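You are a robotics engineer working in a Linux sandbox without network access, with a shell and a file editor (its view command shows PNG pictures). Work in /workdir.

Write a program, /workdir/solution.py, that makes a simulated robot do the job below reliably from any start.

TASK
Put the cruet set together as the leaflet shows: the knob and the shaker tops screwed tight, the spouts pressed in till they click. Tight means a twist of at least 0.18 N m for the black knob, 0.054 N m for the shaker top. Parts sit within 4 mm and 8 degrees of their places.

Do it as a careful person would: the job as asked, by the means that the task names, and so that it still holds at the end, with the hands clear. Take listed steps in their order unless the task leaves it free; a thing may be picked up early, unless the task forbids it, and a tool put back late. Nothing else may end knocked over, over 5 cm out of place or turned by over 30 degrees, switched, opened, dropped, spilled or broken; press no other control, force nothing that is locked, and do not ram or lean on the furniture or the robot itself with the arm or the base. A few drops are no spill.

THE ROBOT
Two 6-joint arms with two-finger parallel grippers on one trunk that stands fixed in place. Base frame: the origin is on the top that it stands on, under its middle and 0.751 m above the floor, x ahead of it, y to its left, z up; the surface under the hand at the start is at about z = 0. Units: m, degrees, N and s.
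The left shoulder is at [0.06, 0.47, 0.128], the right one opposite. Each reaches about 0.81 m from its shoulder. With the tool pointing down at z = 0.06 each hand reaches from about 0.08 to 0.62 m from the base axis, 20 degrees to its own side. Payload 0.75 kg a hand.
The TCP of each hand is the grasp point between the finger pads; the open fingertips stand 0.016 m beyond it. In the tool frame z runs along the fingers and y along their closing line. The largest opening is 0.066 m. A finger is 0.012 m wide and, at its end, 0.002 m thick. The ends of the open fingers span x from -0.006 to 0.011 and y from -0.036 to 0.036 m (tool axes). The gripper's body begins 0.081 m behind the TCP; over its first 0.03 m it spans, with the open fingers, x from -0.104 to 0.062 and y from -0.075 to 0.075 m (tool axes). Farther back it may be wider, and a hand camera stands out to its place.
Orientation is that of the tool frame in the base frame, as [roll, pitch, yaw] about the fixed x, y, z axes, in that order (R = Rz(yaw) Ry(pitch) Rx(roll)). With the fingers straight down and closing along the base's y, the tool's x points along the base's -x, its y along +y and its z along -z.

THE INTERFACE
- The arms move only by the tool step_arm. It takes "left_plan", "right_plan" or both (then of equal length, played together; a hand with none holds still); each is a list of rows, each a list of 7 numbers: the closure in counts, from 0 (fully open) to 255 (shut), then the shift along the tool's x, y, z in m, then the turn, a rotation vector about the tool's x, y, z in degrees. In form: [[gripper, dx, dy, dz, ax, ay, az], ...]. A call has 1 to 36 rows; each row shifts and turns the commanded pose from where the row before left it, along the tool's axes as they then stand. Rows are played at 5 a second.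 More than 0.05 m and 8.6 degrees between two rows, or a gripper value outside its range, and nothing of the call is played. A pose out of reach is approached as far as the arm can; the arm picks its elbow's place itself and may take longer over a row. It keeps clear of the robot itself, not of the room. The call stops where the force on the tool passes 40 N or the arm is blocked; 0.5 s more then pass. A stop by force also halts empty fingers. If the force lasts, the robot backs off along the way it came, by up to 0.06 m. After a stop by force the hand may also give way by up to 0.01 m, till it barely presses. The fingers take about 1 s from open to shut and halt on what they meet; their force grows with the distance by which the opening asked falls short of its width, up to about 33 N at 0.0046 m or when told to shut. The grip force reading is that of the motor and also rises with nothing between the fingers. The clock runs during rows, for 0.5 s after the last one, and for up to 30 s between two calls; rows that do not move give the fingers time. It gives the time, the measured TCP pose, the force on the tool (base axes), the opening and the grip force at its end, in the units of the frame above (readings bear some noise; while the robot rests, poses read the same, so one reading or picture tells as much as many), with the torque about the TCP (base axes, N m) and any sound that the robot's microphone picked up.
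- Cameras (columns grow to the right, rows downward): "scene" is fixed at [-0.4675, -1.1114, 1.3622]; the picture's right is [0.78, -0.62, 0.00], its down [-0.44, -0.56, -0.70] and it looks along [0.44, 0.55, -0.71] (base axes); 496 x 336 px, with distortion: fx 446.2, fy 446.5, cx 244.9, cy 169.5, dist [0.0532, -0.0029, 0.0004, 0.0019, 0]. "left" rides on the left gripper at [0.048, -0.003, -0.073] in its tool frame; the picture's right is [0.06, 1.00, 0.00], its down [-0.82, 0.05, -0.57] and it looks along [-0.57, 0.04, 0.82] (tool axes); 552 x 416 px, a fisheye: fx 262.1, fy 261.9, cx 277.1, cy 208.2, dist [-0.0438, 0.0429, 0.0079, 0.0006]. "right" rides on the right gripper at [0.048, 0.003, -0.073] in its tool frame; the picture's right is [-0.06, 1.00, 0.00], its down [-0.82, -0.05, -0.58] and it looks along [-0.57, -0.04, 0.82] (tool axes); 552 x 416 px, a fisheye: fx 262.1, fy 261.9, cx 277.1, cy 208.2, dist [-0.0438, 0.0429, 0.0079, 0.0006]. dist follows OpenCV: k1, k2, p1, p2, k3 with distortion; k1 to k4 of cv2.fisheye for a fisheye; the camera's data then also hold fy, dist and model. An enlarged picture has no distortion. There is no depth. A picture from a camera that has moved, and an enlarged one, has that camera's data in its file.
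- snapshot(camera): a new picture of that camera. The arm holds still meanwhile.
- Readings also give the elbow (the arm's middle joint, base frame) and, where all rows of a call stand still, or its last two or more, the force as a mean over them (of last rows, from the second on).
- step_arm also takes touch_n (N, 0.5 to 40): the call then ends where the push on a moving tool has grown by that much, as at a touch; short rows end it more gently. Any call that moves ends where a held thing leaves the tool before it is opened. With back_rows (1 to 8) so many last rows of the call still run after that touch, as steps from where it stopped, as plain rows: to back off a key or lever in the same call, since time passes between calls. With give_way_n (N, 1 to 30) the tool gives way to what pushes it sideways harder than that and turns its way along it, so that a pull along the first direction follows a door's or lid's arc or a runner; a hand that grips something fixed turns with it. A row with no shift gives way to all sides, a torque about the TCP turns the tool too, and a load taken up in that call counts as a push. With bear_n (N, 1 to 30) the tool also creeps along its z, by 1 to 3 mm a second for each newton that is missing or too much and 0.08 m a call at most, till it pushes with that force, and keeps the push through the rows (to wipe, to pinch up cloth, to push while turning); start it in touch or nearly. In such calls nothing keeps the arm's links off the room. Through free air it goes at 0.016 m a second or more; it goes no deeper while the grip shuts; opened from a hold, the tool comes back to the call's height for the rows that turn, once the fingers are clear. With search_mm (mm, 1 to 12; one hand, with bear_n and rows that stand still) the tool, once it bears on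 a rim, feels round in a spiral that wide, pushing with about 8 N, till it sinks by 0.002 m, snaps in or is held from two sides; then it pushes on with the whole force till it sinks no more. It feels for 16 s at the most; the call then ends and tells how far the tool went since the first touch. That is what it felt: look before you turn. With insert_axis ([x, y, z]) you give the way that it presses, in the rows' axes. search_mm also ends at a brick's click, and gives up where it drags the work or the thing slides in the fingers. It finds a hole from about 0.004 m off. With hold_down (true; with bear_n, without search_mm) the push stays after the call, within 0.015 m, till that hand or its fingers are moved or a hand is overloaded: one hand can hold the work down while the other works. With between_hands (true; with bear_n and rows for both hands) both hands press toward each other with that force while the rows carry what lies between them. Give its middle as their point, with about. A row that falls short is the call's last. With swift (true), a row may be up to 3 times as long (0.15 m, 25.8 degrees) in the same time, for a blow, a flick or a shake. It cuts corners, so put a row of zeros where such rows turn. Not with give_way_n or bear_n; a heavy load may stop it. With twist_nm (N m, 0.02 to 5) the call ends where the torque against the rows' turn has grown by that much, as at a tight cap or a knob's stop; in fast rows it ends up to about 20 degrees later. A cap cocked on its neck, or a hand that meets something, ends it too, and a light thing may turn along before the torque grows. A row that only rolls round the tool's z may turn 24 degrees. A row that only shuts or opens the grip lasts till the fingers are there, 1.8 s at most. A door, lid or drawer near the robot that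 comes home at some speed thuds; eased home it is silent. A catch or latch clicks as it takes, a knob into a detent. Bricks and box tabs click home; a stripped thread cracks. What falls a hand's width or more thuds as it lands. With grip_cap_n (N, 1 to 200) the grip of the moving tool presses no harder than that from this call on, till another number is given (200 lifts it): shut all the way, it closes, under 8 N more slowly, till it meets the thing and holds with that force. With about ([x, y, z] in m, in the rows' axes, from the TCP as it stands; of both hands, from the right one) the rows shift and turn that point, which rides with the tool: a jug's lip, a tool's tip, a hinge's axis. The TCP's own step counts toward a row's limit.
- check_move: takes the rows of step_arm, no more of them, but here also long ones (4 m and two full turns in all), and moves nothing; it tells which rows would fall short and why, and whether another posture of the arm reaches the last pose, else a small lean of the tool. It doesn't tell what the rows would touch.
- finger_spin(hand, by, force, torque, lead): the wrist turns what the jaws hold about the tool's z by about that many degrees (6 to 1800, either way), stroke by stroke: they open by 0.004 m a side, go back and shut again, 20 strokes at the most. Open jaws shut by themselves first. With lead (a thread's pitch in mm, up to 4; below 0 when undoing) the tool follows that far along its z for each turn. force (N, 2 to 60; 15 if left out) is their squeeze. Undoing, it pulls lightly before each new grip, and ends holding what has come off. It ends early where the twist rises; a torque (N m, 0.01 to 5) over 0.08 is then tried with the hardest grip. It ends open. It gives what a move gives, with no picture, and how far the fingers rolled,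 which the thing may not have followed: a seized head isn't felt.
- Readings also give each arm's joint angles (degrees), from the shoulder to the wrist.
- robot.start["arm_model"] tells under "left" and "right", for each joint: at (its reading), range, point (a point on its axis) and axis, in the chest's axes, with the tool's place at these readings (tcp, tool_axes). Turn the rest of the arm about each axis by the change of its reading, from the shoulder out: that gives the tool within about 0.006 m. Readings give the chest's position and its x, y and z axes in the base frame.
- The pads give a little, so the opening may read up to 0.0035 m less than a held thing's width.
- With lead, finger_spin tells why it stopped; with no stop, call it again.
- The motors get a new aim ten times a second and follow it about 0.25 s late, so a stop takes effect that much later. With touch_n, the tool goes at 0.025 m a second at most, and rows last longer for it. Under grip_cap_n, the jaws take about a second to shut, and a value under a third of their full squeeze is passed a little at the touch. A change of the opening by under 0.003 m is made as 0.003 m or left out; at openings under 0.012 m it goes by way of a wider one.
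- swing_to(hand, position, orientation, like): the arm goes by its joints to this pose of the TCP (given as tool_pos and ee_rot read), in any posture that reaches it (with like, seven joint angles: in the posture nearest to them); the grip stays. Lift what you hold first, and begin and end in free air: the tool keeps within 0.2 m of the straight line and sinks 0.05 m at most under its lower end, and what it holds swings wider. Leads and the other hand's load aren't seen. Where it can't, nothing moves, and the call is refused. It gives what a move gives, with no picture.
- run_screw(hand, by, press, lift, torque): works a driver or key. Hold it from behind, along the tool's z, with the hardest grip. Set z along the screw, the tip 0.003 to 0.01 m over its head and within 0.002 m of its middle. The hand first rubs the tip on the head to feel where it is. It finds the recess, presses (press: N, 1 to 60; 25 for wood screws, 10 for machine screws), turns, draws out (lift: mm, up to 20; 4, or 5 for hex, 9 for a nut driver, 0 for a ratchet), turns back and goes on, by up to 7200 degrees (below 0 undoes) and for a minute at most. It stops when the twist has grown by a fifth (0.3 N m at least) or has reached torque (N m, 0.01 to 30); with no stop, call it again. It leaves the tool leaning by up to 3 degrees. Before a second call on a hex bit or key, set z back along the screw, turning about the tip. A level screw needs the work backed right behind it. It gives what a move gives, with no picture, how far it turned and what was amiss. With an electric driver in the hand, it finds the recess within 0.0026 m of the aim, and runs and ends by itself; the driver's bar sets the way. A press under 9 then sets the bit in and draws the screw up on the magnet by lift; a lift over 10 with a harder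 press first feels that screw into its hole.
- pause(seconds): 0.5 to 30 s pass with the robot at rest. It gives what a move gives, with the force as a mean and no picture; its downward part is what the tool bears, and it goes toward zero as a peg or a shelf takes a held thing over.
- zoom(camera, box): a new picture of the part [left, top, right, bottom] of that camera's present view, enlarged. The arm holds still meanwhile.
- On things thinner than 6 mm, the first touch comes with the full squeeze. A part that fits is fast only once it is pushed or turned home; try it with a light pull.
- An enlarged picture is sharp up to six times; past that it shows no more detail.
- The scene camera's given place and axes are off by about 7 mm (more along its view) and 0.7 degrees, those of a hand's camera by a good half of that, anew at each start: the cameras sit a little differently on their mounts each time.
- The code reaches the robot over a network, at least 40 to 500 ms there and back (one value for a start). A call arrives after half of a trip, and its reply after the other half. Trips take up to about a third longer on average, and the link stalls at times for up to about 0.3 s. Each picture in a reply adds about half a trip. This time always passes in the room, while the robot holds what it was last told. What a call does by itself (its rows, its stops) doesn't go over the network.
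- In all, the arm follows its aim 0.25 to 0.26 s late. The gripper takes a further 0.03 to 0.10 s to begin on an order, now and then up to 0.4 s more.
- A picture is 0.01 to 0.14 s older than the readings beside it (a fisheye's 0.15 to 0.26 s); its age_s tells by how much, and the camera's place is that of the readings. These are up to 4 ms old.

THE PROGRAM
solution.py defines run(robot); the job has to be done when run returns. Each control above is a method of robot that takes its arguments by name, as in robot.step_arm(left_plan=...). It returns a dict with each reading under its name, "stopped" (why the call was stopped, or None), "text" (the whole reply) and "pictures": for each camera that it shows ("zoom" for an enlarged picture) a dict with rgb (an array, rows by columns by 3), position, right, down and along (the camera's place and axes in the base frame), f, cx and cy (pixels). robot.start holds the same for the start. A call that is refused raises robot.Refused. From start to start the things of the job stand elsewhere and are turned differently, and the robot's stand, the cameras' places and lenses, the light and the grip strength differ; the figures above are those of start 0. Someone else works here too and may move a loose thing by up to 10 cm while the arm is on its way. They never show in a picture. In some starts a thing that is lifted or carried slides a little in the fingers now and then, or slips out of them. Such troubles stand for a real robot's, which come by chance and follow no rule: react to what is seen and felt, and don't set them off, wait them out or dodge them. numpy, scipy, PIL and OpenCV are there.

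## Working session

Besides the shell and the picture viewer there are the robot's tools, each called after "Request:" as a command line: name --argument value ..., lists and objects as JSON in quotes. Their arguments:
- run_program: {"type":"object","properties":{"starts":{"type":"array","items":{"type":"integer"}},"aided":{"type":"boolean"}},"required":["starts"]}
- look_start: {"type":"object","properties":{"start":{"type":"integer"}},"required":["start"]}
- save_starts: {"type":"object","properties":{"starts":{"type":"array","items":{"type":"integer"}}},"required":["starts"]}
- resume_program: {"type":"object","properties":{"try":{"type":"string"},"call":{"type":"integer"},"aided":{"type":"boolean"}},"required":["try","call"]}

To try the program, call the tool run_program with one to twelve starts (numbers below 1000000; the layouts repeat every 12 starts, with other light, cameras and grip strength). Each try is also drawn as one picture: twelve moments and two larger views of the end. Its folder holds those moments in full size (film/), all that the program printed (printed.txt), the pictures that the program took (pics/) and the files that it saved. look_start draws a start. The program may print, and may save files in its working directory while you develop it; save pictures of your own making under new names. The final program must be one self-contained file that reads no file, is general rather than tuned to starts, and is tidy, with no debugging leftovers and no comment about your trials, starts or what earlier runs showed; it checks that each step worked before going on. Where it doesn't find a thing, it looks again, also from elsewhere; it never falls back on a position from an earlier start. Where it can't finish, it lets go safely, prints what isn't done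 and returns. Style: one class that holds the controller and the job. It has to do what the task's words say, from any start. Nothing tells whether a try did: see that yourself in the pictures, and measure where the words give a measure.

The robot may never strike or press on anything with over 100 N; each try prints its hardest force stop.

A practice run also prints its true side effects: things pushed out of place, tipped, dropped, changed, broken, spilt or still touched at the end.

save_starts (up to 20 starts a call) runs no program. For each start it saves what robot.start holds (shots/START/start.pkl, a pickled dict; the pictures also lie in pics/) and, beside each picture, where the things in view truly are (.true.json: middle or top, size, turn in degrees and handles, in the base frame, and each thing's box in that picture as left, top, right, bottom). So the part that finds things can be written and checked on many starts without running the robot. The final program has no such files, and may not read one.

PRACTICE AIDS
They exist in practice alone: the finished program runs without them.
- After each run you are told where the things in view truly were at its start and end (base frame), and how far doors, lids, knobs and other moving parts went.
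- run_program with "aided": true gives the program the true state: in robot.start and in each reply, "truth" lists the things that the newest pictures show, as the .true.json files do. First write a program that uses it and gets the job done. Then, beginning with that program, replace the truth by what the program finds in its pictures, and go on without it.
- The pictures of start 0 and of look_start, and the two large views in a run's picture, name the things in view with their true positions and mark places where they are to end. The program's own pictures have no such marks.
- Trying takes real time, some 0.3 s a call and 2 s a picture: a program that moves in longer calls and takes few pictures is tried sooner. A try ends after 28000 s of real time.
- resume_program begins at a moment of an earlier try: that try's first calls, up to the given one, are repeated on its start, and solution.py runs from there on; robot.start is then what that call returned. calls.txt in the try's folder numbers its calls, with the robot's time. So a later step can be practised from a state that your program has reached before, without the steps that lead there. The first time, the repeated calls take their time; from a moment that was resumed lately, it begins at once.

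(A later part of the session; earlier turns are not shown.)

```bash
cd /workdir && cat src/c_vision.py src/c_where.py
```

```text
    # ------------------------------------------------------------------ fitting shapes to pictures

    @staticmethod
    def pixel_size(view, point):
        """Width of a pixel at a point, in metres."""
        across = frame_along(point - view.centre)[:, :2].T * MM
        return MM / norm(project(view, point + across) - project(view, point)).mean()

    @staticmethod
    def tones(rgb):
        """Log brightness and two log colour ratios."""
        mix = np.array([[0.3, 0.5, 0.2], [1.0, -1.0, 0.0], [0.0, -1.0, 1.0]], np.float32)
        return np.log(rgb.astype(np.float32) + 10) @ mix.T

    @staticmethod
    def tint_match(view, tones, tint):
        """How much more pixels look like a tint than like the table or the boards, from 0 to 1."""
        def likeness(name):
            offset = (tones - view.arm.light - TINTS[name][0]) / TINTS[name][1]
            return 1 / (1 + dot(offset, offset) / 8) ** 4

        own = likeness(tint)
        return own / (own + likeness("table") + likeness("board") * (tint != "board") + 0.07)

    @staticmethod
    def sample(image, pixels):
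        pixels = np.clip(pixels, -5, 2000).astype(np.float32)
        return cv2.remap(image, pixels[..., 0], pixels[..., 1], cv2.INTER_LINEAR, borderMode=cv2.BORDER_REPLICATE)

    @staticmethod
    def view_balls(view):
        """Balls of both arms as they stood when a picture was taken."""
        found = []
        for arm, reading, opening in view.postures:
            position, frame, _, points = arm_frames(arm, reading + arm.errors[:6])
            balls = hand_balls(opening)
            if arm is view.arm:
                balls = balls[:2 * len(FINGER_BALLS)]
            balls[:, :3] = position + balls[:, :3] @ frame.T
            links = np.vstack([np.linspace(points[1], points[2], 8), np.linspace(points[2], points[3], 8)[:-1]])
            found += [balls * [1, 1, 1, 1.15] + [0, 0, 0, MM], np.c_[links, np.full(len(links), 0.035)]]
        return np.vstack(found)

    def unblocked(self, view, points, solids):
        """Which points lie inside a picture with nothing known in front of them."""
        pixels, offset = project(view, points), points - view.centre
        depth = norm(offset)
        rays = offset / depth[:, None]
        clear = ((pixels > 3) & (pixels < np.array(view.size) - 4)).all(1) & (rays @ view.frame[:, 2] > 0.42)
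        if not clear.any():
            return clear
        balls = self.view_balls(view)
        towards = balls[:, :3] - view.centre
        along = rays @ towards.T
        covered = (dot(towards, towards) - along ** 2 < balls[:, 3] ** 2) & (along > 0) & (along < depth[:, None] + 2 * MM)
        clear &= ~covered.any(1)
        clear[clear] = ~hidden_by(solids, view.centre, points[clear])
        return clear

    def patch(self, view, centre, radius, step):
        """The picture redrawn on a square that faces the camera, with the points of that square."""
        axes = frame_along(centre - view.centre)
        marks = np.arange(-int(radius / step), int(radius / step) + 1) * step
        points = centre + marks[None, :, None] * axes[:, 0] + marks[:, None, None] * axes[:, 1]
        blur = 0.45 * step / self.pixel_size(view, centre)
        image = cv2.GaussianBlur(view.rgb, (0, 0), blur) if blur > 0.6 else view.rgb
        return self.tones(self.sample(image, project(view, points))), points, axes

    @staticmethod
    def edge_directions(tones):
        """For each pixel the doubled angle of its edge, as a vector that is longer for a clearer edge."""
        smooth = cv2.GaussianBlur(tones, (0, 0), 0.7) * np.float32([1, 1.6, 1.6])
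        gx, gy = (cv2.Sobel(smooth, -1, *order, scale=0.125) for order in ((1, 0), (0, 1)))
        power = dot(gx, gx) + dot(gy, gy)
        scale = 1 / (power + 0.35 * cv2.GaussianBlur(power, (0, 0), 2.0) + 0.02 ** 2)
        return np.dstack([(dot(gx, gx) - dot(gy, gy)) * scale, 2 * dot(gx, gy) * scale])

    def search(self, shape, centre, views, frames, span, solids, heights, count=3):
        """Best poses of a shape near a point, by edge and tint votes; its lowest point lies within heights."""
        step = shape.spacing / 2.2
        moves = ball_grid(span, 2 * step)
        slide = int(span / step) + 1
        total = np.zeros((len(frames), len(moves)), np.float32)
        for view in views:
            tones, square, axes = self.patch(view, centre, (shape.reach + span) * 1.15 + 4 * step, step)
            size, depth = len(square), norm(centre - view.centre)
            coarse = square[::4, ::4] + (view.centre - square[::4, ::4]) * (shape.reach * 0.6 / depth)
            clear = self.unblocked(view, coarse.reshape(-1, 3), solids).reshape(coarse.shape[:2])
            if not clear.any():
                continue
            clear = np.kron(clear, np.ones((4, 4), np.float32))[2:, 2:]
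            clear = np.pad(clear, (0, 2), "edge")[:size, :size]
            maps = np.dstack([self.edge_directions(tones), np.full((size, size), -0.2)]) * clear[..., None]
            tints = np.dstack([(self.tint_match(view, tones, tint) - 0.3) * clear for tint in shape.tints])

            def windows(image, points):
                local = (points + centre - view.centre) @ axes
                corner = np.rint(local[:, :2] / local[:, 2:] * depth / step).astype(int) + size // 2 - slide
                corner = np.clip(corner, 0, size - 2 * slide - 1)
                strips = np.lib.stride_tricks.sliding_window_view(image, (2 * slide + 1, 2 * slide + 1), (1, 2))
                return strips[:, corner[:, 1], corner[:, 0]].reshape(-1, (2 * slide + 1) ** 2)

            maps, tints = (np.ascontiguousarray(np.moveaxis(image, 2, 0), np.float32) for image in (maps, tints))
            eyes = (view.centre - centre) @ frames + shape.middle
            local = (moves + centre - view.centre) @ axes
            cell = np.clip(np.rint(local[:, :2] / local[:, 2:] * depth / step).astype(int) + slide, 0, 2 * slide)
            cell = cell[:, 1] * (2 * slide + 1) + cell[:, 0]
            trust = min(1.0, 1.1 * MM / self.pixel_size(view, centre))
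            for k, (points, tangents, weights) in enumerate(zip(*outline(shape, eyes))):
                shown = weights > 0
                along = tangents[shown] @ frames[k].T @ axes
                angle = 2 * np.arctan2(along[:, 1], along[:, 0])
                mix = np.float32([-np.cos(angle), -np.sin(angle), np.ones_like(angle)] * weights[shown])
                votes = mix.ravel() @ windows(maps, (points[shown] - shape.middle) @ frames[k].T)
                skin = shape.skin
                area = skin[:, 6] * dot(unit(eyes[k] - skin[:, :3]), skin[:, 3:6]) / (shape.spacing * TINT_BAND)
                skin, area = skin[area > 0], area[area > 0]
                mix = np.float32(area * (skin[:, 7] == np.arange(len(tints))[:, None]))
                votes += mix.ravel() @ windows(tints, (skin[:, :3] - shape.middle) @ frames[k].T)
                votes = cv2.dilate(votes.reshape(2 * slide + 1, -1), np.ones((3, 3)), iterations=int(slack_of(view) / step + 0.3))
                total[k] += trust * votes.ravel()[cell]
        lowest = ((shape.hull - shape.middle) @ frames[:, 2].T).min(0)
        lowest = centre[2] + moves[:, 2] + lowest[:, None]
        total[(lowest < heights[0] - 1.5 * step) | (lowest > heights[1] + 1.5 * step)] = -1e6
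        poses = []
        for _ in range(count):
            k, m = np.unravel_index(total.argmax(), total.shape)
            poses.append(Record(shape=shape, position=centre + moves[m] - frames[k] @ shape.middle, frame=frames[k]))
            axis = 2 if shape.turned else 0
            alike = frames[:, :, axis] @ frames[k, :, axis] > np.cos(25 * DEG)
            total[np.ix_(alike, norm(moves - moves[m]) < 6 * MM)] = -1e6
        return poses

    def find_edges(self, view, image, points, tangents, window, grain):
        """For outline samples: the direction across, the offset to the best edge, and its strength."""
        across = unit(np.cross(tangents, points - view.centre))
        pixels = project(view, points)
        side, ahead = ((project(view, points + grain * way) - pixels) for way in (across, tangents))
        half = int(2.2 * window / grain) + 2
        marks = np.arange(-half, half + 1)
        line = pixels[:, None] + marks[:, None] * side[:, None]
        lines = [self.sample(image, line + k * ahead[:, None]).astype(np.float32) for k in (-2, -1, 0, 1, 2)]
        behind, tones, beyond = (self.tones(sum(part) / len(part)) * np.float32([1, 1.6, 1.6])
                                 for part in (lines[:2], lines, lines[3:]))
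        change, askew = norm(tones[:, 2:] - tones[:, :-2]), norm(beyond - behind)[:, 2:-2]
        before, here, after = change[:, :-2], change[:, 1:-1], change[:, 2:]
        offsets = (marks[2:-2] + 0.5 * (after - before) / np.maximum(2 * here - before - after, 1e-6)) * grain
        strength = (here >= before) * (here > after) * here ** 2 / (here ** 2 + 0.06 ** 2 + 2 * askew ** 2 + 0.1 * change.max(1)[:, None] ** 2)
        best = np.arange(len(points)), (strength * np.exp(-0.5 * np.minimum((offsets / window) ** 2, 50))).argmax(1)
        return across, np.clip(offsets[best], -3 * window, 3 * window), np.minimum(1.15 * strength[best], 1)

    def seen_outline(self, thing, view, solids):
        """Points, tangents and weights of the part of a thing's outline that a picture should show."""
        eye = (view.centre - thing.position) @ thing.frame
        points, tangents, weights = (part[0] for part in outline(thing.shape, eye[None]))
        points, shown = thing.position + points @ thing.frame.T, weights > 0
        shown[shown] = self.unblocked(view, points[shown], solids)
        return points[shown], tangents[shown] @ thing.frame.T, weights[shown]

    def edge_votes(self, thing, view, solids, span):
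        """How well a thing's outline lies on a picture's edges for a square of shifts across the line of sight."""
        points, tangents, weights = self.seen_outline(thing, view, solids)
        if len(points) < 6:
            return np.zeros((1, 1), np.float32), np.zeros((1, 1, 3)), np.eye(3)[:, :2]
        middle = points.mean(0)
        pixel, axes = self.pixel_size(view, middle), frame_along(middle - view.centre)[:, :2]
        step = max(0.5 * MM, pixel, span / 16)
        marks = np.arange(-int(span / step), int(span / step) + 1) * step
        shifts = marks[:, None, None] * axes[:, 0] + marks[:, None] * axes[:, 1]
        small = cv2.resize(view.rgb, None, fx=pixel / step, fy=pixel / step, interpolation=cv2.INTER_AREA)
        pixels = (project(view, points[:, None] + shifts.reshape(-1, 3)) + 0.5) * pixel / step - 0.5
        along = project(view, points + MM * tangents) - project(view, points)
        angle = 2 * np.arctan2(along[:, 1], along[:, 0])
        votes = -np.einsum("kn,nmk->m", np.array([np.cos(angle), np.sin(angle)]) * weights,
                           self.sample(self.edge_directions(self.tones(small)), pixels))
        return np.float32(np.maximum(votes, 0)).reshape(shifts.shape[:2]), shifts, axes / step

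    def slide(self, thing, views, solids, span, prior):
        """The shift of a thing, and a further one for each picture, that lay its outline best on their edges."""
        moves = ball_grid(span, max(0.5 * MM, span / 10))
        total, found = np.zeros(len(moves)), []
        for view in views:
            votes, shifts, axes = self.edge_votes(thing, view, solids, span + 3 * slack_of(view))
            across = unit(axes.T)
            firmness = across.T @ np.linalg.inv(across @ view.slack @ across.T) @ across
            loose = cv2.dilate(votes, np.uint8(dot(shifts @ firmness, shifts) < 2.5))
            total += loose[tuple(np.clip(np.rint(moves @ axes).astype(int) + len(votes) // 2, 0, len(votes) - 1).T)]
            found.append((votes.ravel(), shifts.reshape(-1, 3), across.T @ across, firmness))
        move = moves[((total + 1) * np.exp(-0.02 * dot(moves @ prior[:3, :3], moves))).argmax()]
        extras = []
        for votes, shifts, flatten, firmness in found:
            rest = shifts - move @ flatten
            extras.append(rest[((votes + 1) * np.exp(-0.05 * dot(rest @ firmness, rest))).argmax()] * (votes.size > 1))
        return move, extras

    def refine(self, thing, views, solids, window, prior=LOOSE, span=0.0):
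        """Pull a thing's pose onto the edges in the pictures, each of which may be off by its slack.

        The prior is a 6 x 6 information matrix for shift and turn about the shape's middle.
        """
        moved, shifts = np.zeros(6), np.zeros((len(views), 3))
        if span or max(map(slack_of, views)) > MM:
            moved[:3], shifts = self.slide(thing, views, solids, span, prior)
        shape, frame, sights = thing.shape, thing.frame, []
        position, middle = thing.position + moved[:3], middle_of(thing) + moved[:3]
        for view, shift in zip(views, shifts):
            pixel = self.pixel_size(view, middle)
            grain = max(0.7 * pixel, 0.25 * MM)
            sights.append(Record(view=view, grain=grain, shift=shift, image=view.rgb if grain < 1.3 * pixel
                                 else cv2.GaussianBlur(view.rgb, (0, 0), 0.45 * grain / pixel)))
        for round_ in range(8):
            information, pull = prior.copy(), -prior @ moved
            for sight in sights:
                view, reach = sight.view, max(window * 0.72 ** round_, 0.45 * MM, 1.1 * sight.grain)
                eye = (view.centre - position - sight.shift) @ frame
                points, tangents, weights = (part[0] for part in outline(shape, eye[None]))
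                points, tangents = position + points @ frame.T, tangents @ frame.T
                if round_ in (0, 4):
                    sight.clear = weights > 0
                    sight.clear[sight.clear] = self.unblocked(view, points[sight.clear], solids)
                shown = sight.clear & (weights > 0)
                own, tug, sight.tally = np.zeros((6, 6)), np.zeros(6), (0, 0, 0)
                if shown.sum() >= 4:
                    across, offsets, strength = self.find_edges(view, sight.image, points[shown] + sight.shift,
                                                                tangents[shown], reach, sight.grain)
                    near = np.exp(-0.25 * (offsets / reach) ** 2)
                    rows = np.hstack([across, np.cross(points[shown] - middle, across)])
                    weighted = rows.T * weights[shown] * strength * near / (0.6 * MM + sight.grain) ** 2
                    own, tug = weighted @ rows, weighted @ offsets
                    sight.tally = (weights[shown] @ (strength * near ** 2), weights[shown].sum(), weights.sum())
                firmness = np.linalg.inv(view.slack)
                sight.slack = np.linalg.inv(own[:3, :3] + firmness)
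                taken = sight.slack @ (tug[:3] - firmness @ sight.shift)
                sight.shift, sight.follows = sight.shift + taken, sight.slack @ own[:3]
                information += own - own[:, :3] @ sight.follows
                pull += tug - own[:, :3] @ taken
            step = np.linalg.solve(information, pull)
            for sight in sights:
                sight.shift = sight.shift - sight.follows @ step
            moved += step
            middle, frame = middle + step[:3], turn(step[3:]) @ frame
            position = middle - frame @ shape.middle
        tally = np.array([sight.tally for sight in sights], float).reshape(-1, 3)
        return Record(shape=shape, position=position, frame=frame, spread=np.linalg.inv(information), tally=tally,
                      shifts=[(sight.shift, sight.slack) for sight in sights], support=tally[:, 0].sum() / (tally[:, 1].sum() + 3),
                      sightings=(tally[:, 1] / (tally[:, 2] + 1e-9)).sum())

    # ------------------------------------------------------------------ finding things

    def measure_light(self, views):
        for arm in self.arms:
            tones = np.vstack([self.tones(view.rgb[::4, ::4]).reshape(-1, 3) for view in views if view.arm is arm])
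            arm.light = np.median(tones[tones[:, 0] > np.percentile(tones[:, 0], 80)], 0)

    def best_views(self, views, centre, solids, count, radius=0.015):
        """The nearest pictures that show a place, from different sides if possible."""
        points = centre + radius * np.vstack([heading(np.arange(5) * 0.4 * np.pi), UP])
        worth = np.array([self.unblocked(view, points, solids).mean() ** 2 / norm(centre - view.centre) for view in views])
        sights, chosen = unit([view.centre - centre for view in views]), []
        while len(chosen) < count and worth.max() > 0.2:
            best = worth.argmax()
            chosen.append(views[best])
            worth *= 1 - 0.5 * np.exp(-(angle_between(sights, sights[best]) / (25 * DEG)) ** 2)
            worth[best] = 0
        return chosen

    def tint_share(self, thing, views, solids):
        """How well the pictures show a shape's colours on its surface, and other colours round it."""
        shape, sums = thing.shape, np.full((2, 2), [0.0, 1e-9])
        points, normals = thing.position + shape.skin[:, :3] @ thing.frame.T, shape.skin[:, 3:6] @ thing.frame.T
        for view in views:
            facing = dot(unit(view.centre - points), normals)
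            shown = facing > 0.25
            shown[shown] = self.unblocked(view, points[shown], solids)
            if shown.any():
                around = heading(np.arange(12) * np.pi / 6) @ frame_along(middle_of(thing) - view.centre).T
                girth = ((points - middle_of(thing)) @ around.T).max(0)[:, None] + 0.007
                both = np.vstack([points[shown], middle_of(thing) + around * girth])
                tones = self.tones(self.sample(view.rgb, project(view, both)[None])[0])
                match = np.array([self.tint_match(view, tones, tint) for tint in shape.tints])
                area = (facing * shape.skin[:, 6])[shown]
                sums[0] += np.choose(shape.skin[shown, 7].astype(int), match[:, :-12]) @ area, area.sum()
                sums[1] += match[-1, -12:].mean(), 1
        inside, outside = sums[:, 0] / sums[:, 1]
        return max(inside - 0.6 * outside * (shape.turned and shape.tints[-1] != "metal"), 0)

    def table_grid(self, views):
        """A grid over the table, with the colour that each picture shows at each point."""
        points = np.stack(np.meshgrid(np.arange(0.04, 0.56, GRID_STEP), np.arange(-0.58, 0.58, GRID_STEP),
                                      GRID_LEVELS, indexing="ij"), -1)
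        seen = []
        for view in views:
            coarse = points[1::3, 1::3, 1:2]
            clear = self.unblocked(view, coarse.reshape(-1, 3), ROBOT_SOLIDS[1:]).reshape(coarse.shape[:3])
            clear = np.pad(np.kron(clear, np.ones((3, 3, 1), np.float32)), ((0, 2), (0, 2), (0, 0)))
            weight = ndimage.minimum_filter(clear, (3, 3, 1))[:len(points), :points.shape[1]]
            weight = np.float32(weight / norm(points - view.centre) ** 2 * (norm(points - view.centre) < 0.6))
            pixels = project(view, points).reshape(len(points), -1, 2)
            seen.append((view, weight, self.sample(view.rgb, pixels).reshape(points.shape)[weight > 0]))
        return Record(points=points, seen=seen, votes={})

    def tint_votes(self, grid, tint):
        """For each grid point, how much the pictures agree that it has a colour."""
        if tint not in grid.votes:
            total, weights = np.zeros((2,) + grid.points.shape[:3], np.float32)
            for view, weight, colours in grid.seen:
                total[weight > 0] += weight[weight > 0] * self.tint_match(view, self.tones(colours), tint)
                weights += weight
            grid.votes[tint] = total / (weights + 12)
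        return grid.votes[tint]

    def find_boards(self, grid):
        """The two boards show as light rectangles on the dark table."""
        light = np.minimum(self.tint_votes(grid, "board")[..., 0], 0.5) - 0.3
        marks = np.arange(-40, 41) * GRID_STEP
        cells = np.stack(np.meshgrid(marks, marks, [0.005], indexing="ij"), -1)[:, :, 0]
        frames = turn_about(2, np.arange(0, 180, 1.5) * DEG)
        for name in BOARDS:
            shape = SHAPES[name]
            masks = [np.clip(0.5 - solid_distance(shape.solids[0], cells @ frame) / GRID_STEP, 0, 1) for frame in frames]
            scores = np.array([cv2.filter2D(light, -1, mask, borderType=cv2.BORDER_CONSTANT) for mask in masks])
            k, *cell = np.unravel_index(scores.argmax(), scores.shape)
            centre = grid.points[tuple(cell)][0] * [1, 1, 0]
            views = self.best_views([entry[0] for entry in grid.seen], centre + 0.01 * UP, ROBOT_SOLIDS, 7, 0.1)
            fit = max((self.refine(Record(shape=shape, position=centre, frame=frames[k] @ turn_about(2, half)), views,
                                   ROBOT_SOLIDS, 0.004, LEVEL) for half in (0, np.pi)), key=lambda fit: fit.support)
            fit.name, self.things[name] = name, fit
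            light[norm(grid.points[:, :, 0] - centre) < shape.reach] = -0.3

    def proposals(self, shape, grid):
        """Places at which a patch of a shape's colour and size shows from all sides, the best first."""
        size = shape.solids[:, 15:].max() if shape.turned else shape.reach * 0.6
        blur = np.array([size, size, 0]) / GRID_STEP
        free = distance_to(np.vstack([ROBOT_SOLIDS[1:]] + self.fixtures), grid.points * [1, 1, 0.5], 0.02) > 0.015
        votes = self.tint_votes(grid, shape.tints[-1]) * (free | shape.turned)
        score = ndimage.gaussian_filter(votes, 0.5 * blur) - 0.8 * shape.turned * ndimage.gaussian_filter(votes, 1.7 * blur)
        if shape.turned:
            free &= distance_to(self.scenery(BOARDS), grid.points, 0.004) > 0.002
            choices = [(shape.skin[:, 2].mean(), shape.middle[2]), (size, size)]
        else:
            choices = [(shape.skin[0, 2], shape.middle[2])]
        seen_at, middles = np.array(choices).T + 0.005
        levels = abs(GRID_LEVELS[:, None] - seen_at).argmin(0)
        score, points = (score * free)[:, :, levels], grid.points[:, :, levels, :2]
        while score.max() > 0.04:
            best = np.unravel_index(score.argmax(), score.shape)
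            yield np.r_[points[best], middles[best[2]]]
            score[norm(points - points[best]) < max(size, 0.014)] = 0

    def fit_near(self, shape, centre, views, solids, frames, span):
        """The best fit of a shape that rests near a point; its merit tells how sure the pictures make it."""
        views = self.best_views(views, centre, solids, 5 if shape.turned else 7, 0.5 * shape.reach)
        if not views:
            return None
        columns = centre * [1, 1, 0] + shape.reach * heading(np.arange(8) * np.pi / 4)[:, None] + np.arange(0.001, 0.03, 0.002)[:, None] * UP
        ground = (distance_to(solids, columns, 0.001) < 0).sum(1) * 0.002
        fits = [self.refine(guess, views, solids, 1.1 * shape.spacing, LOOSE if shape.turned else LEVEL)
                for guess in self.search(shape, centre, views, frames, span, solids, (ground.min(), ground.max()))]
        for fit in fits:
            fit.tint = self.tint_share(fit, views, solids)
            fit.gap = distance_to(solids, fit.position + shape.edges[:, :3] @ fit.frame.T, 0.02).min() * shape.turned
            fit.merit = fit.support * np.sqrt(fit.tint * min(1.0, fit.sightings / min(2.5, 0.7 * len(views)))) / (1 + (fit.gap / 0.007) ** 2)
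        return max(fits, key=lambda fit: fit.merit)

    @staticmethod
    def overlap(thing, solids):
        """How deep a thing reaches into solids."""
        balls = thing.shape.balls
        return (balls[:, 3] - distance_to(solids, thing.position + balls[:, :3] @ thing.frame.T, 0.02)).max()

    def find_things(self, names, grid, tries=6):
        """Look for things anywhere in the pictures of a grid; the surest fits take their places first."""
        views, candidates = [entry[0] for entry in grid.seen], []
        for name in names:
            self.things.pop(name, None)
        for shape in {shape_of(name).name: shape_of(name) for name in names}.values():
            wanted, solids, found = sum(shape_of(name) is shape for name in names), self.scenery(), []
            frames = LOOSE_ATTITUDES if shape.turned else turn_about(2, np.arange(0, 360, 4) * DEG)
            for place in itertools.islice(self.proposals(shape, grid), tries + 2 * wanted):
                if any(fit.merit > SURE and norm(middle_of(fit) - place) < shape.reach for fit in found):
                    continue
                fit = self.fit_near(shape, place, views, solids, frames, max(0.011, 0.4 * shape.reach))
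                found += [fit] if fit else []
                if sum(fit.merit > SURE for fit in found) >= wanted + (shape.name in ("spout", "top")):
                    break
            candidates += found
        for fit in sorted(candidates, key=lambda fit: -fit.merit):
            name = next((name for name in names if shape_of(name) is fit.shape and name not in self.things), None)
            if name and fit.merit > DOUBTFUL and self.overlap(fit, self.scenery()) < 0.007:
                fit.name, self.things[name] = name, fit
        return [name for name in names if name not in self.things]

    def find_leaflet(self, marks):
        """A solid for the leaning leaflet and the room behind it, from the landmarks on its face."""
        marks = marks[(marks[:, 2] > 0.02) & (marks[:, 0] > 0.42) & (norm(marks[:, :2]) < 0.9)]
        frames = turn_about(2, np.arange(-45, 46) * DEG) @ turn_about(1, LEAFLET_LEAN)
        depths = marks @ frames[:, :, 0].T
        level = abs(depths[:, None] - depths) < 0.003
        if len(marks) == 0 or level.sum(1).max() < 8:
            return UNSEEN[2:]
        mark, k = np.unravel_index(level.sum(1).argmax(), depths.shape)
        face = marks[level[mark, :, k]] @ frames[k] / MM
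        depth = np.median(face[:, 0])
        foot = depth * np.tan(LEAFLET_LEAN)
        solid = box((depth - 2, min(face[:, 1].max() - 430, face[:, 1].min()), foot),
                    (depth + 200, max(face[:, 1].min() + 430, face[:, 1].max()), foot + 315))
        return placed_solids([solid], np.zeros(3), frames[k])
```

```bash
cd /workdir && cat src/c_calib.py dev.py lib.py t_inv.py t_plan.py t_k.py
```

```text
    # ------------------------------------------------------------------ self-calibration

    @staticmethod
    def set_errors(arm, errors):
        arm.errors = errors
        arm.shoulder, arm.tilt = arm.nominal.shoulder + errors[12:15], turn(np.r_[errors[15:], 0])

    @staticmethod
    def camera_pose(arm, reading):
        """Where a hand's camera truly is at a joint reading."""
        position, frame = forward(arm, reading + arm.errors[:6])
        return position + frame @ (arm.mount[0] + arm.errors[6:9]), frame @ arm.mount[1] @ turn(arm.errors[9:12])

    def pose_sensitivity(self, views):
        """Refresh the views' poses; return their derivative by both arms' error terms."""
        slope = np.zeros((len(views), 6, 2, len(ERROR_SIZES)))
        for block, view in zip(slope, views):
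            arm, own = view.arm, block[:, HANDS.index(view.arm.name)]
            view.centre, view.frame = self.camera_pose(arm, view.reading)
            q = view.reading + arm.errors[:6]
            own[:, :6] = jacobian(arm, q, view.centre)
            own[:3, 6:9], own[3:, 9:12] = forward(arm, q)[1], view.frame
            own[:3, 12:15], own[:, 15:] = np.eye(3), np.vstack([skew(arm.shoulder - view.centre), np.eye(3)])[:, :2]
        return slope.reshape(len(views), 6, -1)

    def correct_errors(self, step):
        for arm, part in zip(self.arms, step.reshape(2, -1)):
            self.set_errors(arm, arm.errors + part)

    @staticmethod
    def features(view):
        grey = cv2.cvtColor(view.rgb, cv2.COLOR_RGB2GRAY)
        grey = (np.sqrt(grey / 255.0) * 255).astype(np.uint8)
        sift = cv2.SIFT_create(1300, contrastThreshold=0.012, enable_precise_upscale=True)
        points, descriptors = sift.detectAndCompute(grey, None)
        pixels = np.array([point.pt for point in points])
        rays = bearings(view, pixels)
        keep = rays[:, 2] > 0.35
        descriptors = np.sqrt(descriptors / (descriptors.sum(1, keepdims=True) + 1e-9))
        return pixels[keep], rays[keep], descriptors[keep]

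    def match_views(self, views):
        """Feature rays, the view of each, and the index pairs that look alike."""
        found = [self.features(view) for view in views]
        first = np.cumsum([0] + [len(entry[0]) for entry in found])
        pairs = []
        for i, j in itertools.combinations(range(len(views)), 2):
            if norm(views[i].centre - views[j].centre) < 0.025:
                continue
            likeness = found[i][2] @ found[j][2].T
            a, b = np.arange(len(likeness)), likeness.argmax(1)
            best = likeness[a, b]
            keep = likeness.max(0)[b] == best
            likeness[a, b] = 0
            keep &= 1 - best < 0.68 * (1 - likeness.max(1))
            keep &= norm(found[i][0] - found[j][0][b]) > 8
            if keep.sum() >= 12:
                pairs.append(np.stack([first[i] + a[keep], first[j] + b[keep]], 1))
        owner = np.repeat(np.arange(len(views)), np.diff(first))
        return np.vstack([entry[1] for entry in found]), owner, np.vstack(pairs)

    def fit_epipolar(self, views, rays, owner, pairs, prior):
        """Estimate the error terms from ray pairs; return which pairs agree."""
        i, j = owner[pairs.T]
        for scale in (0.1, 0.06, 0.04, 0.025, 0.015, 0.008, 0.005, 0.003, 0.003, 0.002):
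            slope = self.pose_sensitivity(views)
            world = apply(np.array([view.frame for view in views])[owner], rays)
            centres = np.array([view.centre for view in views])
            a, b, base = world[pairs[:, 0]], world[pairs[:, 1]], centres[j] - centres[i]
            across_a, across_b, normal = np.cross(base, a), np.cross(base, b), np.cross(a, b)
            size = np.sqrt(dot(across_a, across_a) + dot(across_b, across_b))
            error = dot(across_a, b) / size
            rows = (np.einsum("nk,nkp->np", np.hstack([-normal, np.cross(across_b, a)]), slope[i])
                    + np.einsum("nk,nkp->np", np.hstack([normal, np.cross(b, across_a)]), slope[j]))
            rows /= size[:, None]
            weight = 1 / (1 + (error / scale) ** 2) ** 2 / (3 * scale) ** 2
            known = np.concatenate([arm.errors for arm in self.arms])
            self.correct_errors(-np.linalg.solve(rows.T @ (rows * weight[:, None]) + np.diag(prior),
                                                 rows.T @ (weight * error) + prior * known))
        return abs(error) < 0.004

    def calibrate(self, views):
        """Bundle adjustment of joint offsets and camera mounts; returns the landmarks."""
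        prior = np.tile(ERROR_SIZES, 2) ** -2
        rays, owner, pairs = self.match_views(views)
        pairs = pairs[self.fit_epipolar(views, rays, owner, pairs, prior)]
        links = coo_matrix((np.ones(len(pairs)), pairs.T), (len(rays), len(rays)))
        used = np.unique(pairs)
        track = np.unique(connected_components(links, directed=False)[1][used], return_inverse=True)[1]
        rays, owner, count, size = rays[used], owner[used], track.max() + 1, 6 * len(views)

        def total(index, values, length):
            sums = np.zeros((length,) + values.shape[1:])
            np.add.at(sums, index, values)
            return sums

        wobble = np.zeros((len(views), 6))
        prior = np.r_[prior, np.tile(np.repeat([0.3 * MM, 0.05 * DEG], 3), len(views)) ** -2]
        points = None
        for round_, scale in enumerate((0.006, 0.004, 0.003, 0.002, 0.002, 0.002, 0.002, 0.002, 0)):
            slope = np.hstack([self.pose_sensitivity(views).reshape(size, -1), np.eye(size)])
            for view, shift in zip(views, wobble):
                view.centre, view.frame = view.centre + shift[:3], turn(shift[3:]) @ view.frame
            if not scale:
                break
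            centres = np.array([view.centre for view in views])[owner]
            world = apply(np.array([view.frame for view in views])[owner], rays)
            across = np.swapaxes(frame_along(world)[..., :2], 1, 2)
            if points is None:
                square = np.swapaxes(across, 1, 2) @ across
                points = apply(np.linalg.inv(total(track, square, count) + 1e-9 * np.eye(3)),
                               total(track, apply(square, centres), count))
            offset = points[track] - centres
            depth = np.maximum(dot(offset, world), 0.02)
            error = apply(across, offset) / depth[:, None]
            weight = (depth > 0.05) / (1 + dot(error, error) / scale ** 2) ** 2 / scale ** 2
            by_point = (across - error[..., None] * world[:, None]) / depth[:, None, None]
            by_view = np.concatenate([-by_point, by_point @ skew(offset)], 2)
            point_rows = np.swapaxes(by_point, 1, 2) * weight[:, None, None]
            view_rows = np.swapaxes(by_view, 1, 2) * weight[:, None, None]
            curvature = total(track, point_rows @ by_point, count) + np.eye(3)
            pull = total(track, apply(point_rows, error), count)
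            if round_ >= 3:
                level = (norm(points[:, :2]) < 0.9) / (1 + (points[:, 2] / (2 * MM)) ** 2) ** 2 / MM ** 2
                curvature[:, 2, 2] += level
                pull[:, 2] += level * points[:, 2]
            spread = np.linalg.inv(curvature)
            mixed = total(track * len(views) + owner, view_rows @ by_point, count * len(views))
            mixed = mixed.reshape(count, size, 3)
            gain = mixed @ spread
            reduced = -np.tensordot(gain, mixed, ((0, 2), (0, 2)))
            for k, block in enumerate(total(owner, view_rows @ by_view, len(views))):
                reduced[6 * k:6 * k + 6, 6 * k:6 * k + 6] += block
            force = total(owner, apply(view_rows, error), len(views)).ravel() - apply(gain, pull).sum(0)
            known = np.concatenate([arm.errors for arm in self.arms] + [wobble.ravel()])
            information = slope.T @ reduced @ slope + np.diag(prior)
            step = -np.linalg.solve(information, slope.T @ force + prior * known)
            self.correct_errors(step[:-size])
            wobble += step[-size:].reshape(-1, 6)
            points = points - apply(spread, pull + (slope @ step) @ mixed)
        for view in views:
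            view.slack = scatter(0.3)
        agreeing = total(track, norm(error) < 0.003, count)
        return points[(agreeing >= 3) & (np.trace(spread, axis1=1, axis2=2) < (5 * MM) ** 2)]


# ---- development harness (not part of the final program)
import re, os, pickle, json, time, traceback, copy
np.set_printoptions(precision=2, suppress=True, linewidth=190)
cv2.setNumThreads(1)
class Dev(CruetAssembler):
    keep = True; kept = []
    def __init__(self, robot):
        self.ncall = 0; self.truth = {}; self.trace = []; self.tracing = True; self.out = open('out.txt', 'w')
        self.note_truth(robot.start)
        if os.path.exists('/workdir/resume.txt'):
            state = pickle.load(open(open('/workdir/resume.txt').read().strip(), 'rb'))
            self.__dict__.update(state); self.trace = []; self.robot = robot; self.resumed = True
            self.rebind()
        else:
            self.resumed = False
            super().__init__(robot)
    def rebind(self):
        for v in self.views: v.slack = scatter(.3)
        for a in self.arms: a.lens.slack = scatter(1.5)
        for t in self.things.values(): t.shape = SHAPES[t.shape.name]
    def note_truth(self, reply):
        for t in reply.get('truth') or []:
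            L = self.truth.setdefault(t['name'], [])
            L[:] = [u for u in L if t['name'] in ('shaker top', 'pouring spout') and norm(np.array(u['centre']) - t['centre']) > .015] + [t]
    def say(self, *a):
        print('[%d %.0fs cpu%.0f]' % (self.ncall, self.reply['time_s'], time.process_time()), *a, file=self.out, flush=True)
    def call(self, name, **k):
        self.ncall += 1
        r = super().call(name, **k); self.note_truth(r)
        if r.get('stopped') or 'out of reach' in r['text']:
            self.say('STOP', name, r.get('stopped'), '|', ' '.join(l for l in r['text'].split('\n') if not re.match(r'(left|right)_|time_s|chest|truth', l))[:500], *[np.degrees(a.reading) for a in self.arms])
        return r
    def checkpoint(self, tag):
        state = {k: v for k, v in self.__dict__.items() if k not in ('robot', 'out', 'resumed', 'trace')}
        pickle.dump(state, open('ck_%04d_%s.pkl' % (self.ncall, tag), 'wb'))
        self.flush_trace()
    def picture(self, view, fit, solids, shift=0, size=260):
        sh = fit.shape; c = middle_of(fit); rad = sh.reach * 1.3 + .004
        if view.dist is None:
            rays = bearings(view, np.array([[276., 276], [276, 0], [0, 276], [276, 552], [552, 276]])) @ view.frame.T; r2 = np.tan(angle_between(rays[1:], rays[0]).mean()) * norm(c - view.centre)
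            if r2 < rad: c = view.centre + rays[0] * norm(c - view.centre); rad = r2
        ax = frame_along(c - view.centre); m = np.linspace(-rad, rad, size); P = c - m[None, :, None] * ax[:, 0] - m[:, None, None] * ax[:, 1]
        im = (255 * (self.sample(view.rgb, project(view, P))[:, :, ::-1] / 255.) ** .7).astype(np.uint8).copy()
        p = self.seen_outline(fit, view, solids)[0] + shift
        l = (p - view.centre) @ ax; uv = -l[:, :2] / l[:, 2:] * norm(c - view.centre) / rad * (size - 1) / 2 + (size - 1) / 2
        for q in uv: cv2.circle(im, tuple(np.round(q * 16).astype(int).tolist()), 14, (255, 0, 255), -1, cv2.LINE_AA, 4)
        return im
    def show(self, fit, views, solids, tag):
        for v, (sft, _), t in zip(views, fit.shifts, fit.tally):
            im = self.picture(v, fit, solids, sft)
            cv2.putText(im, '%d %s %s %s %.2f' % (self.ncall, tag, fit.shape.name, v.arm.name[0], t[0] / (t[1] + 1e-9)), (2, 11), 0, .4, (0, 255, 255), 1); self.trace.append(im)
    def refine(self, thing, views, solids, *a, **k):
        import sys
        fit = super().refine(thing, views, solids, *a, **k); who = sys._getframe(1).f_code.co_name
        fit.dev = (views, solids) if who in ('fit_near', '<listcomp>') else None
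        if self.tracing and who not in ('fit_near', '<listcomp>', '<genexpr>', 'find_boards'):
            self.show(fit, views, solids, who[:8])
            if self.keep: self.kept.append((self.ncall, who, thing.shape.name, thing.position, thing.frame, [Record(**vars(v)) for v in views], solids, a))
            self.say('  ', who, thing.shape.name, 'sup %.2f n %.0f' % (fit.support, fit.tally[:, 1].sum()), 'd', (middle_of(fit) - middle_of(thing)) / MM, 'rot', turn_vector(fit.frame @ thing.frame.T) / DEG, 'sh', np.round(norm(np.array([u[0] for u in fit.shifts])) / MM, 1), 'sd', np.sqrt(np.diag(fit.spread))[:3] / MM)
        return fit
    def fit_near(self, shape, centre, *a, **k):
        import sys
        fit = super().fit_near(shape, centre, *a, **k); who = sys._getframe(1).f_code.co_name
        if fit is not None:
            views, solids = fit.dev; fit.dev = None
            if self.tracing and who != 'find_things':
                self.show(fit, views, solids, who[:8])
                self.say('  ', who, shape.name, 'merit %.2f sup %.2f tint %.2f' % (fit.merit, fit.support, fit.tint), 'd', (middle_of(fit) - centre) / MM, 'tilt %.1f' % (angle_between(fit.frame[:, 2], UP) / DEG))
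        return fit
    def flush_trace(self):
        for k in range(0, len(self.trace), 24):
            ims = self.trace[k:k + 24]; ims = ims + [0 * ims[0]] * (-len(ims) % 6)
            cv2.imwrite('trace%d.jpg' % (k // 24), np.vstack([np.hstack(ims[i:i + 6]) for i in range(0, len(ims), 6)]), [1, 88])
    def pick(self, thing, g):
        self.say('pick', thing.name, g.arm.name, 'lean', g.lean, 'h %.0f touch %.0f merit %.2f' % (g.height / MM, g.touch / MM, g.merit), 'z', (thing.frame @ g.frame)[:, 2])
        super().pick(thing, g); self.say('  width %.1f force %.1f' % (g.arm.opening / MM, self.reply[g.arm.name + '_finger_force']))
    def lower(self, arm, seat, height, step, *a, **k):
        r = super().lower(arm, seat, height, step, *a, **k); t = arm.held.thing
        self.say('  lower to %.1f short %.1f' % (height / MM, r / MM), 'off', ((t.position - seat.position) @ self.things['stand'].frame)[:2] / MM, 'F', self.reply.get(arm.name + '_mean force', self.reply[arm.name + '_ft_force']))
        return r
    def steer(self, arm, position, frame, *a, **k):
        n = self.ncall; super().steer(arm, position, frame, *a, **k); self.say('  steer', self.ncall - n, (self.pose(arm)[0] - position) / MM)
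    def film(self, arm, centre, radius, tag=''):
        v = self.zoom(arm, centre, radius); ax = frame_along(centre - v.centre); m = np.linspace(-radius, radius, 260)
        im = (255 * (self.sample(v.rgb, project(v, centre - m[None, :, None] * ax[:, 0] - m[:, None, None] * ax[:, 1]))[:, :, ::-1] / 255.) ** .7).astype(np.uint8).copy()
        cv2.putText(im, '%d %s' % (self.ncall, tag), (2, 11), 0, .4, (0, 255, 0), 1); self.trace.append(im); return v
def harness(body):
    def run(robot):
        d = Dev(robot)
        try: body(d)
        except Exception: d.say(traceback.format_exc()[-1200:])
        d.checkpoint('end')
        if d.keep: pickle.dump(d.kept, open('kept.pkl', 'wb'))
    return run
def logged_circle(self, arm, seat, height, radius):
    r = CruetAssembler.circle(self, arm, seat, height, radius); t = arm.held.thing
    self.say('  circle %.1f at %.1f short %.1f' % (radius / MM, height / MM, r / MM), 'off', ((t.position - seat.position) @ self.things['stand'].frame)[:2] / MM, 'F', self.reply[arm.name + '_ft_force']); return r
Dev.circle = logged_circle
def short_text(r): return ' '.join(l for l in r['text'].split('\n') if not re.match(r'(left|right)_|time_s|chest|truth', l))[:400]
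def state(d, arm, tag, r=None):
    p, F = d.pose(arm); rp = d.reply
    d.say(tag, 'tcp', p / MM, 'roll %.0f' % (d.joints(arm)[5] / DEG), 'w %.1f' % (arm.opening / MM), 'F', rp[arm.name + '_ft_force'], 'T', rp[arm.name + '_ft_torque'], short_text(r) if r else '')
# offline loader: builds the solution's namespace from src/
import os,glob
os.environ['OPENBLAS_NUM_THREADS']='1'
for _f in sorted(glob.glob('/workdir/src/*.py')): pass
exec(compile(''.join(open(f).read() for f in sorted(glob.glob('/workdir/src/[a-y]*.py'))),'/workdir/v/built.py','exec'))
open('/workdir/v/built.py','w').write(''.join(open(f).read() for f in sorted(glob.glob('/workdir/src/[a-y]*.py'))))
import pickle,sys,time,json
np.set_printoptions(precision=2,suppress=True,linewidth=190); cv2.setNumThreads(1)
def fake(start):
    return CruetAssembler(Record(start=pickle.load(open(f'/workdir/shots/{start}/start.pkl','rb'))))
def hcat(ims):
    h=max(i.shape[0] for i in ims); return np.hstack([np.pad(i,((0,h-i.shape[0]),(0,2),(0,0))) for i in ims])
def vcat(ims):
    w=max(i.shape[1] for i in ims); return np.vstack([np.pad(i,((0,2),(0,w-i.shape[1]),(0,0))) for i in ims])
def grid(ims,n): return vcat([hcat(ims[i:i+n]) for i in range(0,len(ims),n)])
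def bright(rgb): return (255*(rgb[:,:,::-1]/255.)**.7).astype(np.uint8).copy()
def ck(path):
    j=CruetAssembler.__new__(CruetAssembler); j.__dict__.update(pickle.load(open(path,'rb')))
    for v in j.views: v.slack=scatter(.3)
    for a in j.arms: a.lens.slack=scatter(1.5)
    for t in j.things.values(): t.shape=SHAPES[t.shape.name]
    return j
def survey_ck(s): return ck(f'/workdir/sv/{s}.pkl')
NAMES={'cruet stand':'stand','holed rack':'rack','wooden stem':'stem','white collar':'collar','oil bottle':'oil','vinegar bottle':'vinegar','salt caster':'salt','pepper caster':'pepper','sugar caster':'sugar','mustard pot':'pot','blue liner':'liner','mustard lid':'lid','mustard dipper':'dipper','black knob':'knob','pouring spout':'spout','shaker top':'top'}
def draw(j,view,fit,size=220,solids=None,zoom=1.35,rad=None):
    sh=fit.shape; c=fit.position+fit.frame@sh.middle; ax=frame_along(c-view.centre); rad=rad or sh.reach*zoom
    m=np.linspace(-rad,rad,size); P=c+m[None,:,None]*ax[:,0]*-1+m[:,None,None]*ax[:,1]*-1
    im=bright(j.sample(view.rgb,project(view,P)))
    p,t,w=(a[0] for a in outline(sh,((view.centre-fit.position)@fit.frame)[None])); p=fit.position+p[w>0]@fit.frame.T
    ok=j.unblocked(view,p,ROBOT_SOLIDS if solids is None else solids)
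    l=(p-view.centre)@ax; uv=-l[:,:2]/l[:,2:]*norm(c-view.centre)/rad*(size-1)/2+(size-1)/2
    for q,o in zip(uv,ok): cv2.circle(im,tuple(np.round(q*16).astype(int).tolist()),12,(255,0,255) if o else (128,64,0),-1,cv2.LINE_AA,4)
    return im
def label(im,t): cv2.putText(im,t,(2,11),0,.38,(0,255,255),1); return im
from t_fit2 import *
for s in map(int,sys.argv[1:]):
    j=survey_ck(s); j.log=[]; j.measure_light(j.views); t0=time.process_time()
    j.fixtures=[j.find_leaflet(j.marks)]; g=j.table_grid(j.views)
    j.find_boards(g); miss=j.find_things(LARGE_THINGS,g,3)+j.find_things(SMALL_THINGS,g); L=j.fixtures[0][0]
    print('start',s,'cpu %.0f'%(time.process_time()-t0),miss,'leaflet',L[:3],'yaw %.0f w %.2f'%(np.arctan2(-L[4],L[7])/DEG,2*L[13]))
    ims=[]; o=[]
    for name in LARGE_THINGS+SMALL_THINGS:
        if name in miss: continue
        T=[t for n,L in j.truth.items() for t in L if NAMES[n]==shape_of(name).name]; f=j.things[name]
        d=min([norm(middle_of(f)-to_cal(s,t['centre'])) for t in T],default=0)/MM
        tl=angle_between(f.frame[:,2],UP)/DEG
        rival=max([u.merit for u in j.log if u.shape is f.shape and all(norm(middle_of(u)-middle_of(w))>.015 for w in j.things.values() if w.shape is f.shape)],default=0)
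        o.append('%s %.0f/%.0f%s%s'%(name[:3]+name[-1]*(name[-1] in'123'),f.merit*100,rival*100,' T%.0f'%tl if tl>4 else '',' D%.0f!'%d if d>3 else ''))
        ims+=[label(draw(j,v,f,150,j.scenery([name])),name) for v in j.best_views(j.views,middle_of(f),j.scenery([name]),2)]
    print('   ',', '.join(o),flush=True)
    cv2.imwrite(f"v/inv{s}.png",grid(ims,12)); pickle.dump(j.__dict__,open(f'sv/{s}_inv.pkl','wb'))
from lib import *
for s in map(int,sys.argv[1:]):
    j=ck(f'sv/{s}_inv.pkl'); print('start',s)
    st=j.things['stand']; goal=Record(position=np.array([.265,.008,0]),frame=np.eye(3))
    for n in ['stand']+list(STEPS):
        if n not in j.things: continue
        t=j.things[n]; t0=time.process_time()
        if t.shape.turned:
            if t.frame[2,2]<-.5: j.shift_thing(t,np.zeros(3),turn(np.pi*t.frame[:,0]),middle_of(t))
            t.frame=frame_along(t.frame[:,2]); j.set_on_ground(t)
        if n!='stand':
            if STEPS[n].carrier not in j.things: continue
            goal=j.seat_of(n)
        o=[]
        for arm in j.arms:
            g=j.plan_grasp(arm,t,goal,.02 if n=='stand' else goal.depth+HOVER)
            o.append('-' if g is None else '%s lean %d h %.0f touch %.0f m %.2f'%(arm.name[0],g.lean,g.height/MM,g.touch/MM,g.merit))
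        print('  ',n,'T%.0f'%(angle_between(t.frame[:,2],UP)/DEG),o,'%.1fs'%(time.process_time()-t0))
        t.position,t.frame=goal.position,goal.frame
from lib import *
exec(open('dev.py').read())
def load(run):
    j=ck(sorted(glob.glob(f'runs/{run}/ck_*end.pkl'))[-1]); K=pickle.load(open(f'runs/{run}/kept.pkl','rb')); return j,K
def thing(k): return Record(shape=SHAPES[k[2]],position=k[3],frame=k[4],name=k[2])
def pic(j,v,f,solids,shift=0,size=400): return Dev.picture(j,v,f,solids,shift,size)
if __name__=='__main__':
    j,K=load(sys.argv[1]); ims=[]
    for k in K:
        if k[1] in sys.argv[2:]:
            f=j.refine(thing(k),k[5],k[6],*k[7]); ims+=[label(pic(j,v,f,k[6],s),'%d %s %.2f'%(k[0],k[1],t[0]/(t[1]+1e-9))) for v,(s,_),t in zip(k[5],f.shifts,f.tally)]
    cv2.imwrite('v/m.png',grid(ims,4))
```

```bash
cd /workdir && ls v | head -80; ls runs; ls runs/020_start0 | head -30; cat start0/pics/000_scene.true.json 2>/dev/null | head -c 1500; ls start0/pics shots/0 shots/0/pics
```

```text
a.txt
all_left.png
all_right.png
all_scene.png
b.txt
built.py
col.pkl
fits.pkl
inv0.png
inv1.png
inv10.png
inv11.png
inv2.png
inv3.png
inv4.png
inv5.png
inv6.png
inv7.png
inv8.png
inv9.png
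m.png
m0.png
m2.png
m3.png
m6.png
mask_l.png
mask_r.png
n.png
o_bottle.png
o_caster.png
o_dipper.png
o_knob.png
o_lid.png
o_liner.png
o_pot.png
o_spout.png
o_top.png
pts.npy
s0_left.png
s0_right.png
s0_scene.png
s1.txt
s10_left.png
s10_right.png
s10_scene.png
s11_left.png
s11_right.png
s11_scene.png
s1_left.png
s1_right.png
s1_scene.png
s2.txt
s2_left.png
s2_right.png
s2_scene.png
s3_left.png
s3_right.png
s3_scene.png
s4_left.png
s4_right.png
s4_scene.png
s5_left.png
s5_right.png
s5_scene.png
s6_left.png
s6_right.png
s6_scene.png
s7_left.png
s7_right.png
s7_scene.png
s8_left.png
s8_right.png
s8_scene.png
s9_left.png
s9_right.png
s9_scene.png
views007.pkl
002_start1
003_start0
004_start0
005_start0
006_start0
007_start0
007_start1
007_start5
008_start5
009_start0
010_start0
011_start0
011_start6
012_start0
013_start0
013_start1
013_start10
013_start11
013_start2
013_start3
013_start4
013_start5
013_start6
013_start7
013_start8
013_start9
014_start9
015_start9
016_start0
017_start0
018_start0
019_start0
020_start0
021_start0
022_start0
calls.txt
ck_0102_rack_done.pkl
ck_0116_stem_held.pkl
ck_0142_stem_done.pkl
ck_0154_collar_held.pkl
ck_0173_collar_done.pkl
ck_0185_knob_held.pkl
ck_0196_end.pkl
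film
film.png
kept.pkl
out.txt
pics
printed.txt
solution.py
trace0.jpg
trace1.jpg
shots/0:
pics
start.pkl

shots/0/pics:
000_left.json
000_left.png
000_left.true.json
000_right.json
000_right.png
000_right.true.json
000_scene.json
000_scene.png
000_scene.true.json

start0/pics:
000_left.json
000_left.png
000_right.json
000_right.png
000_scene.json
000_scene.png
```

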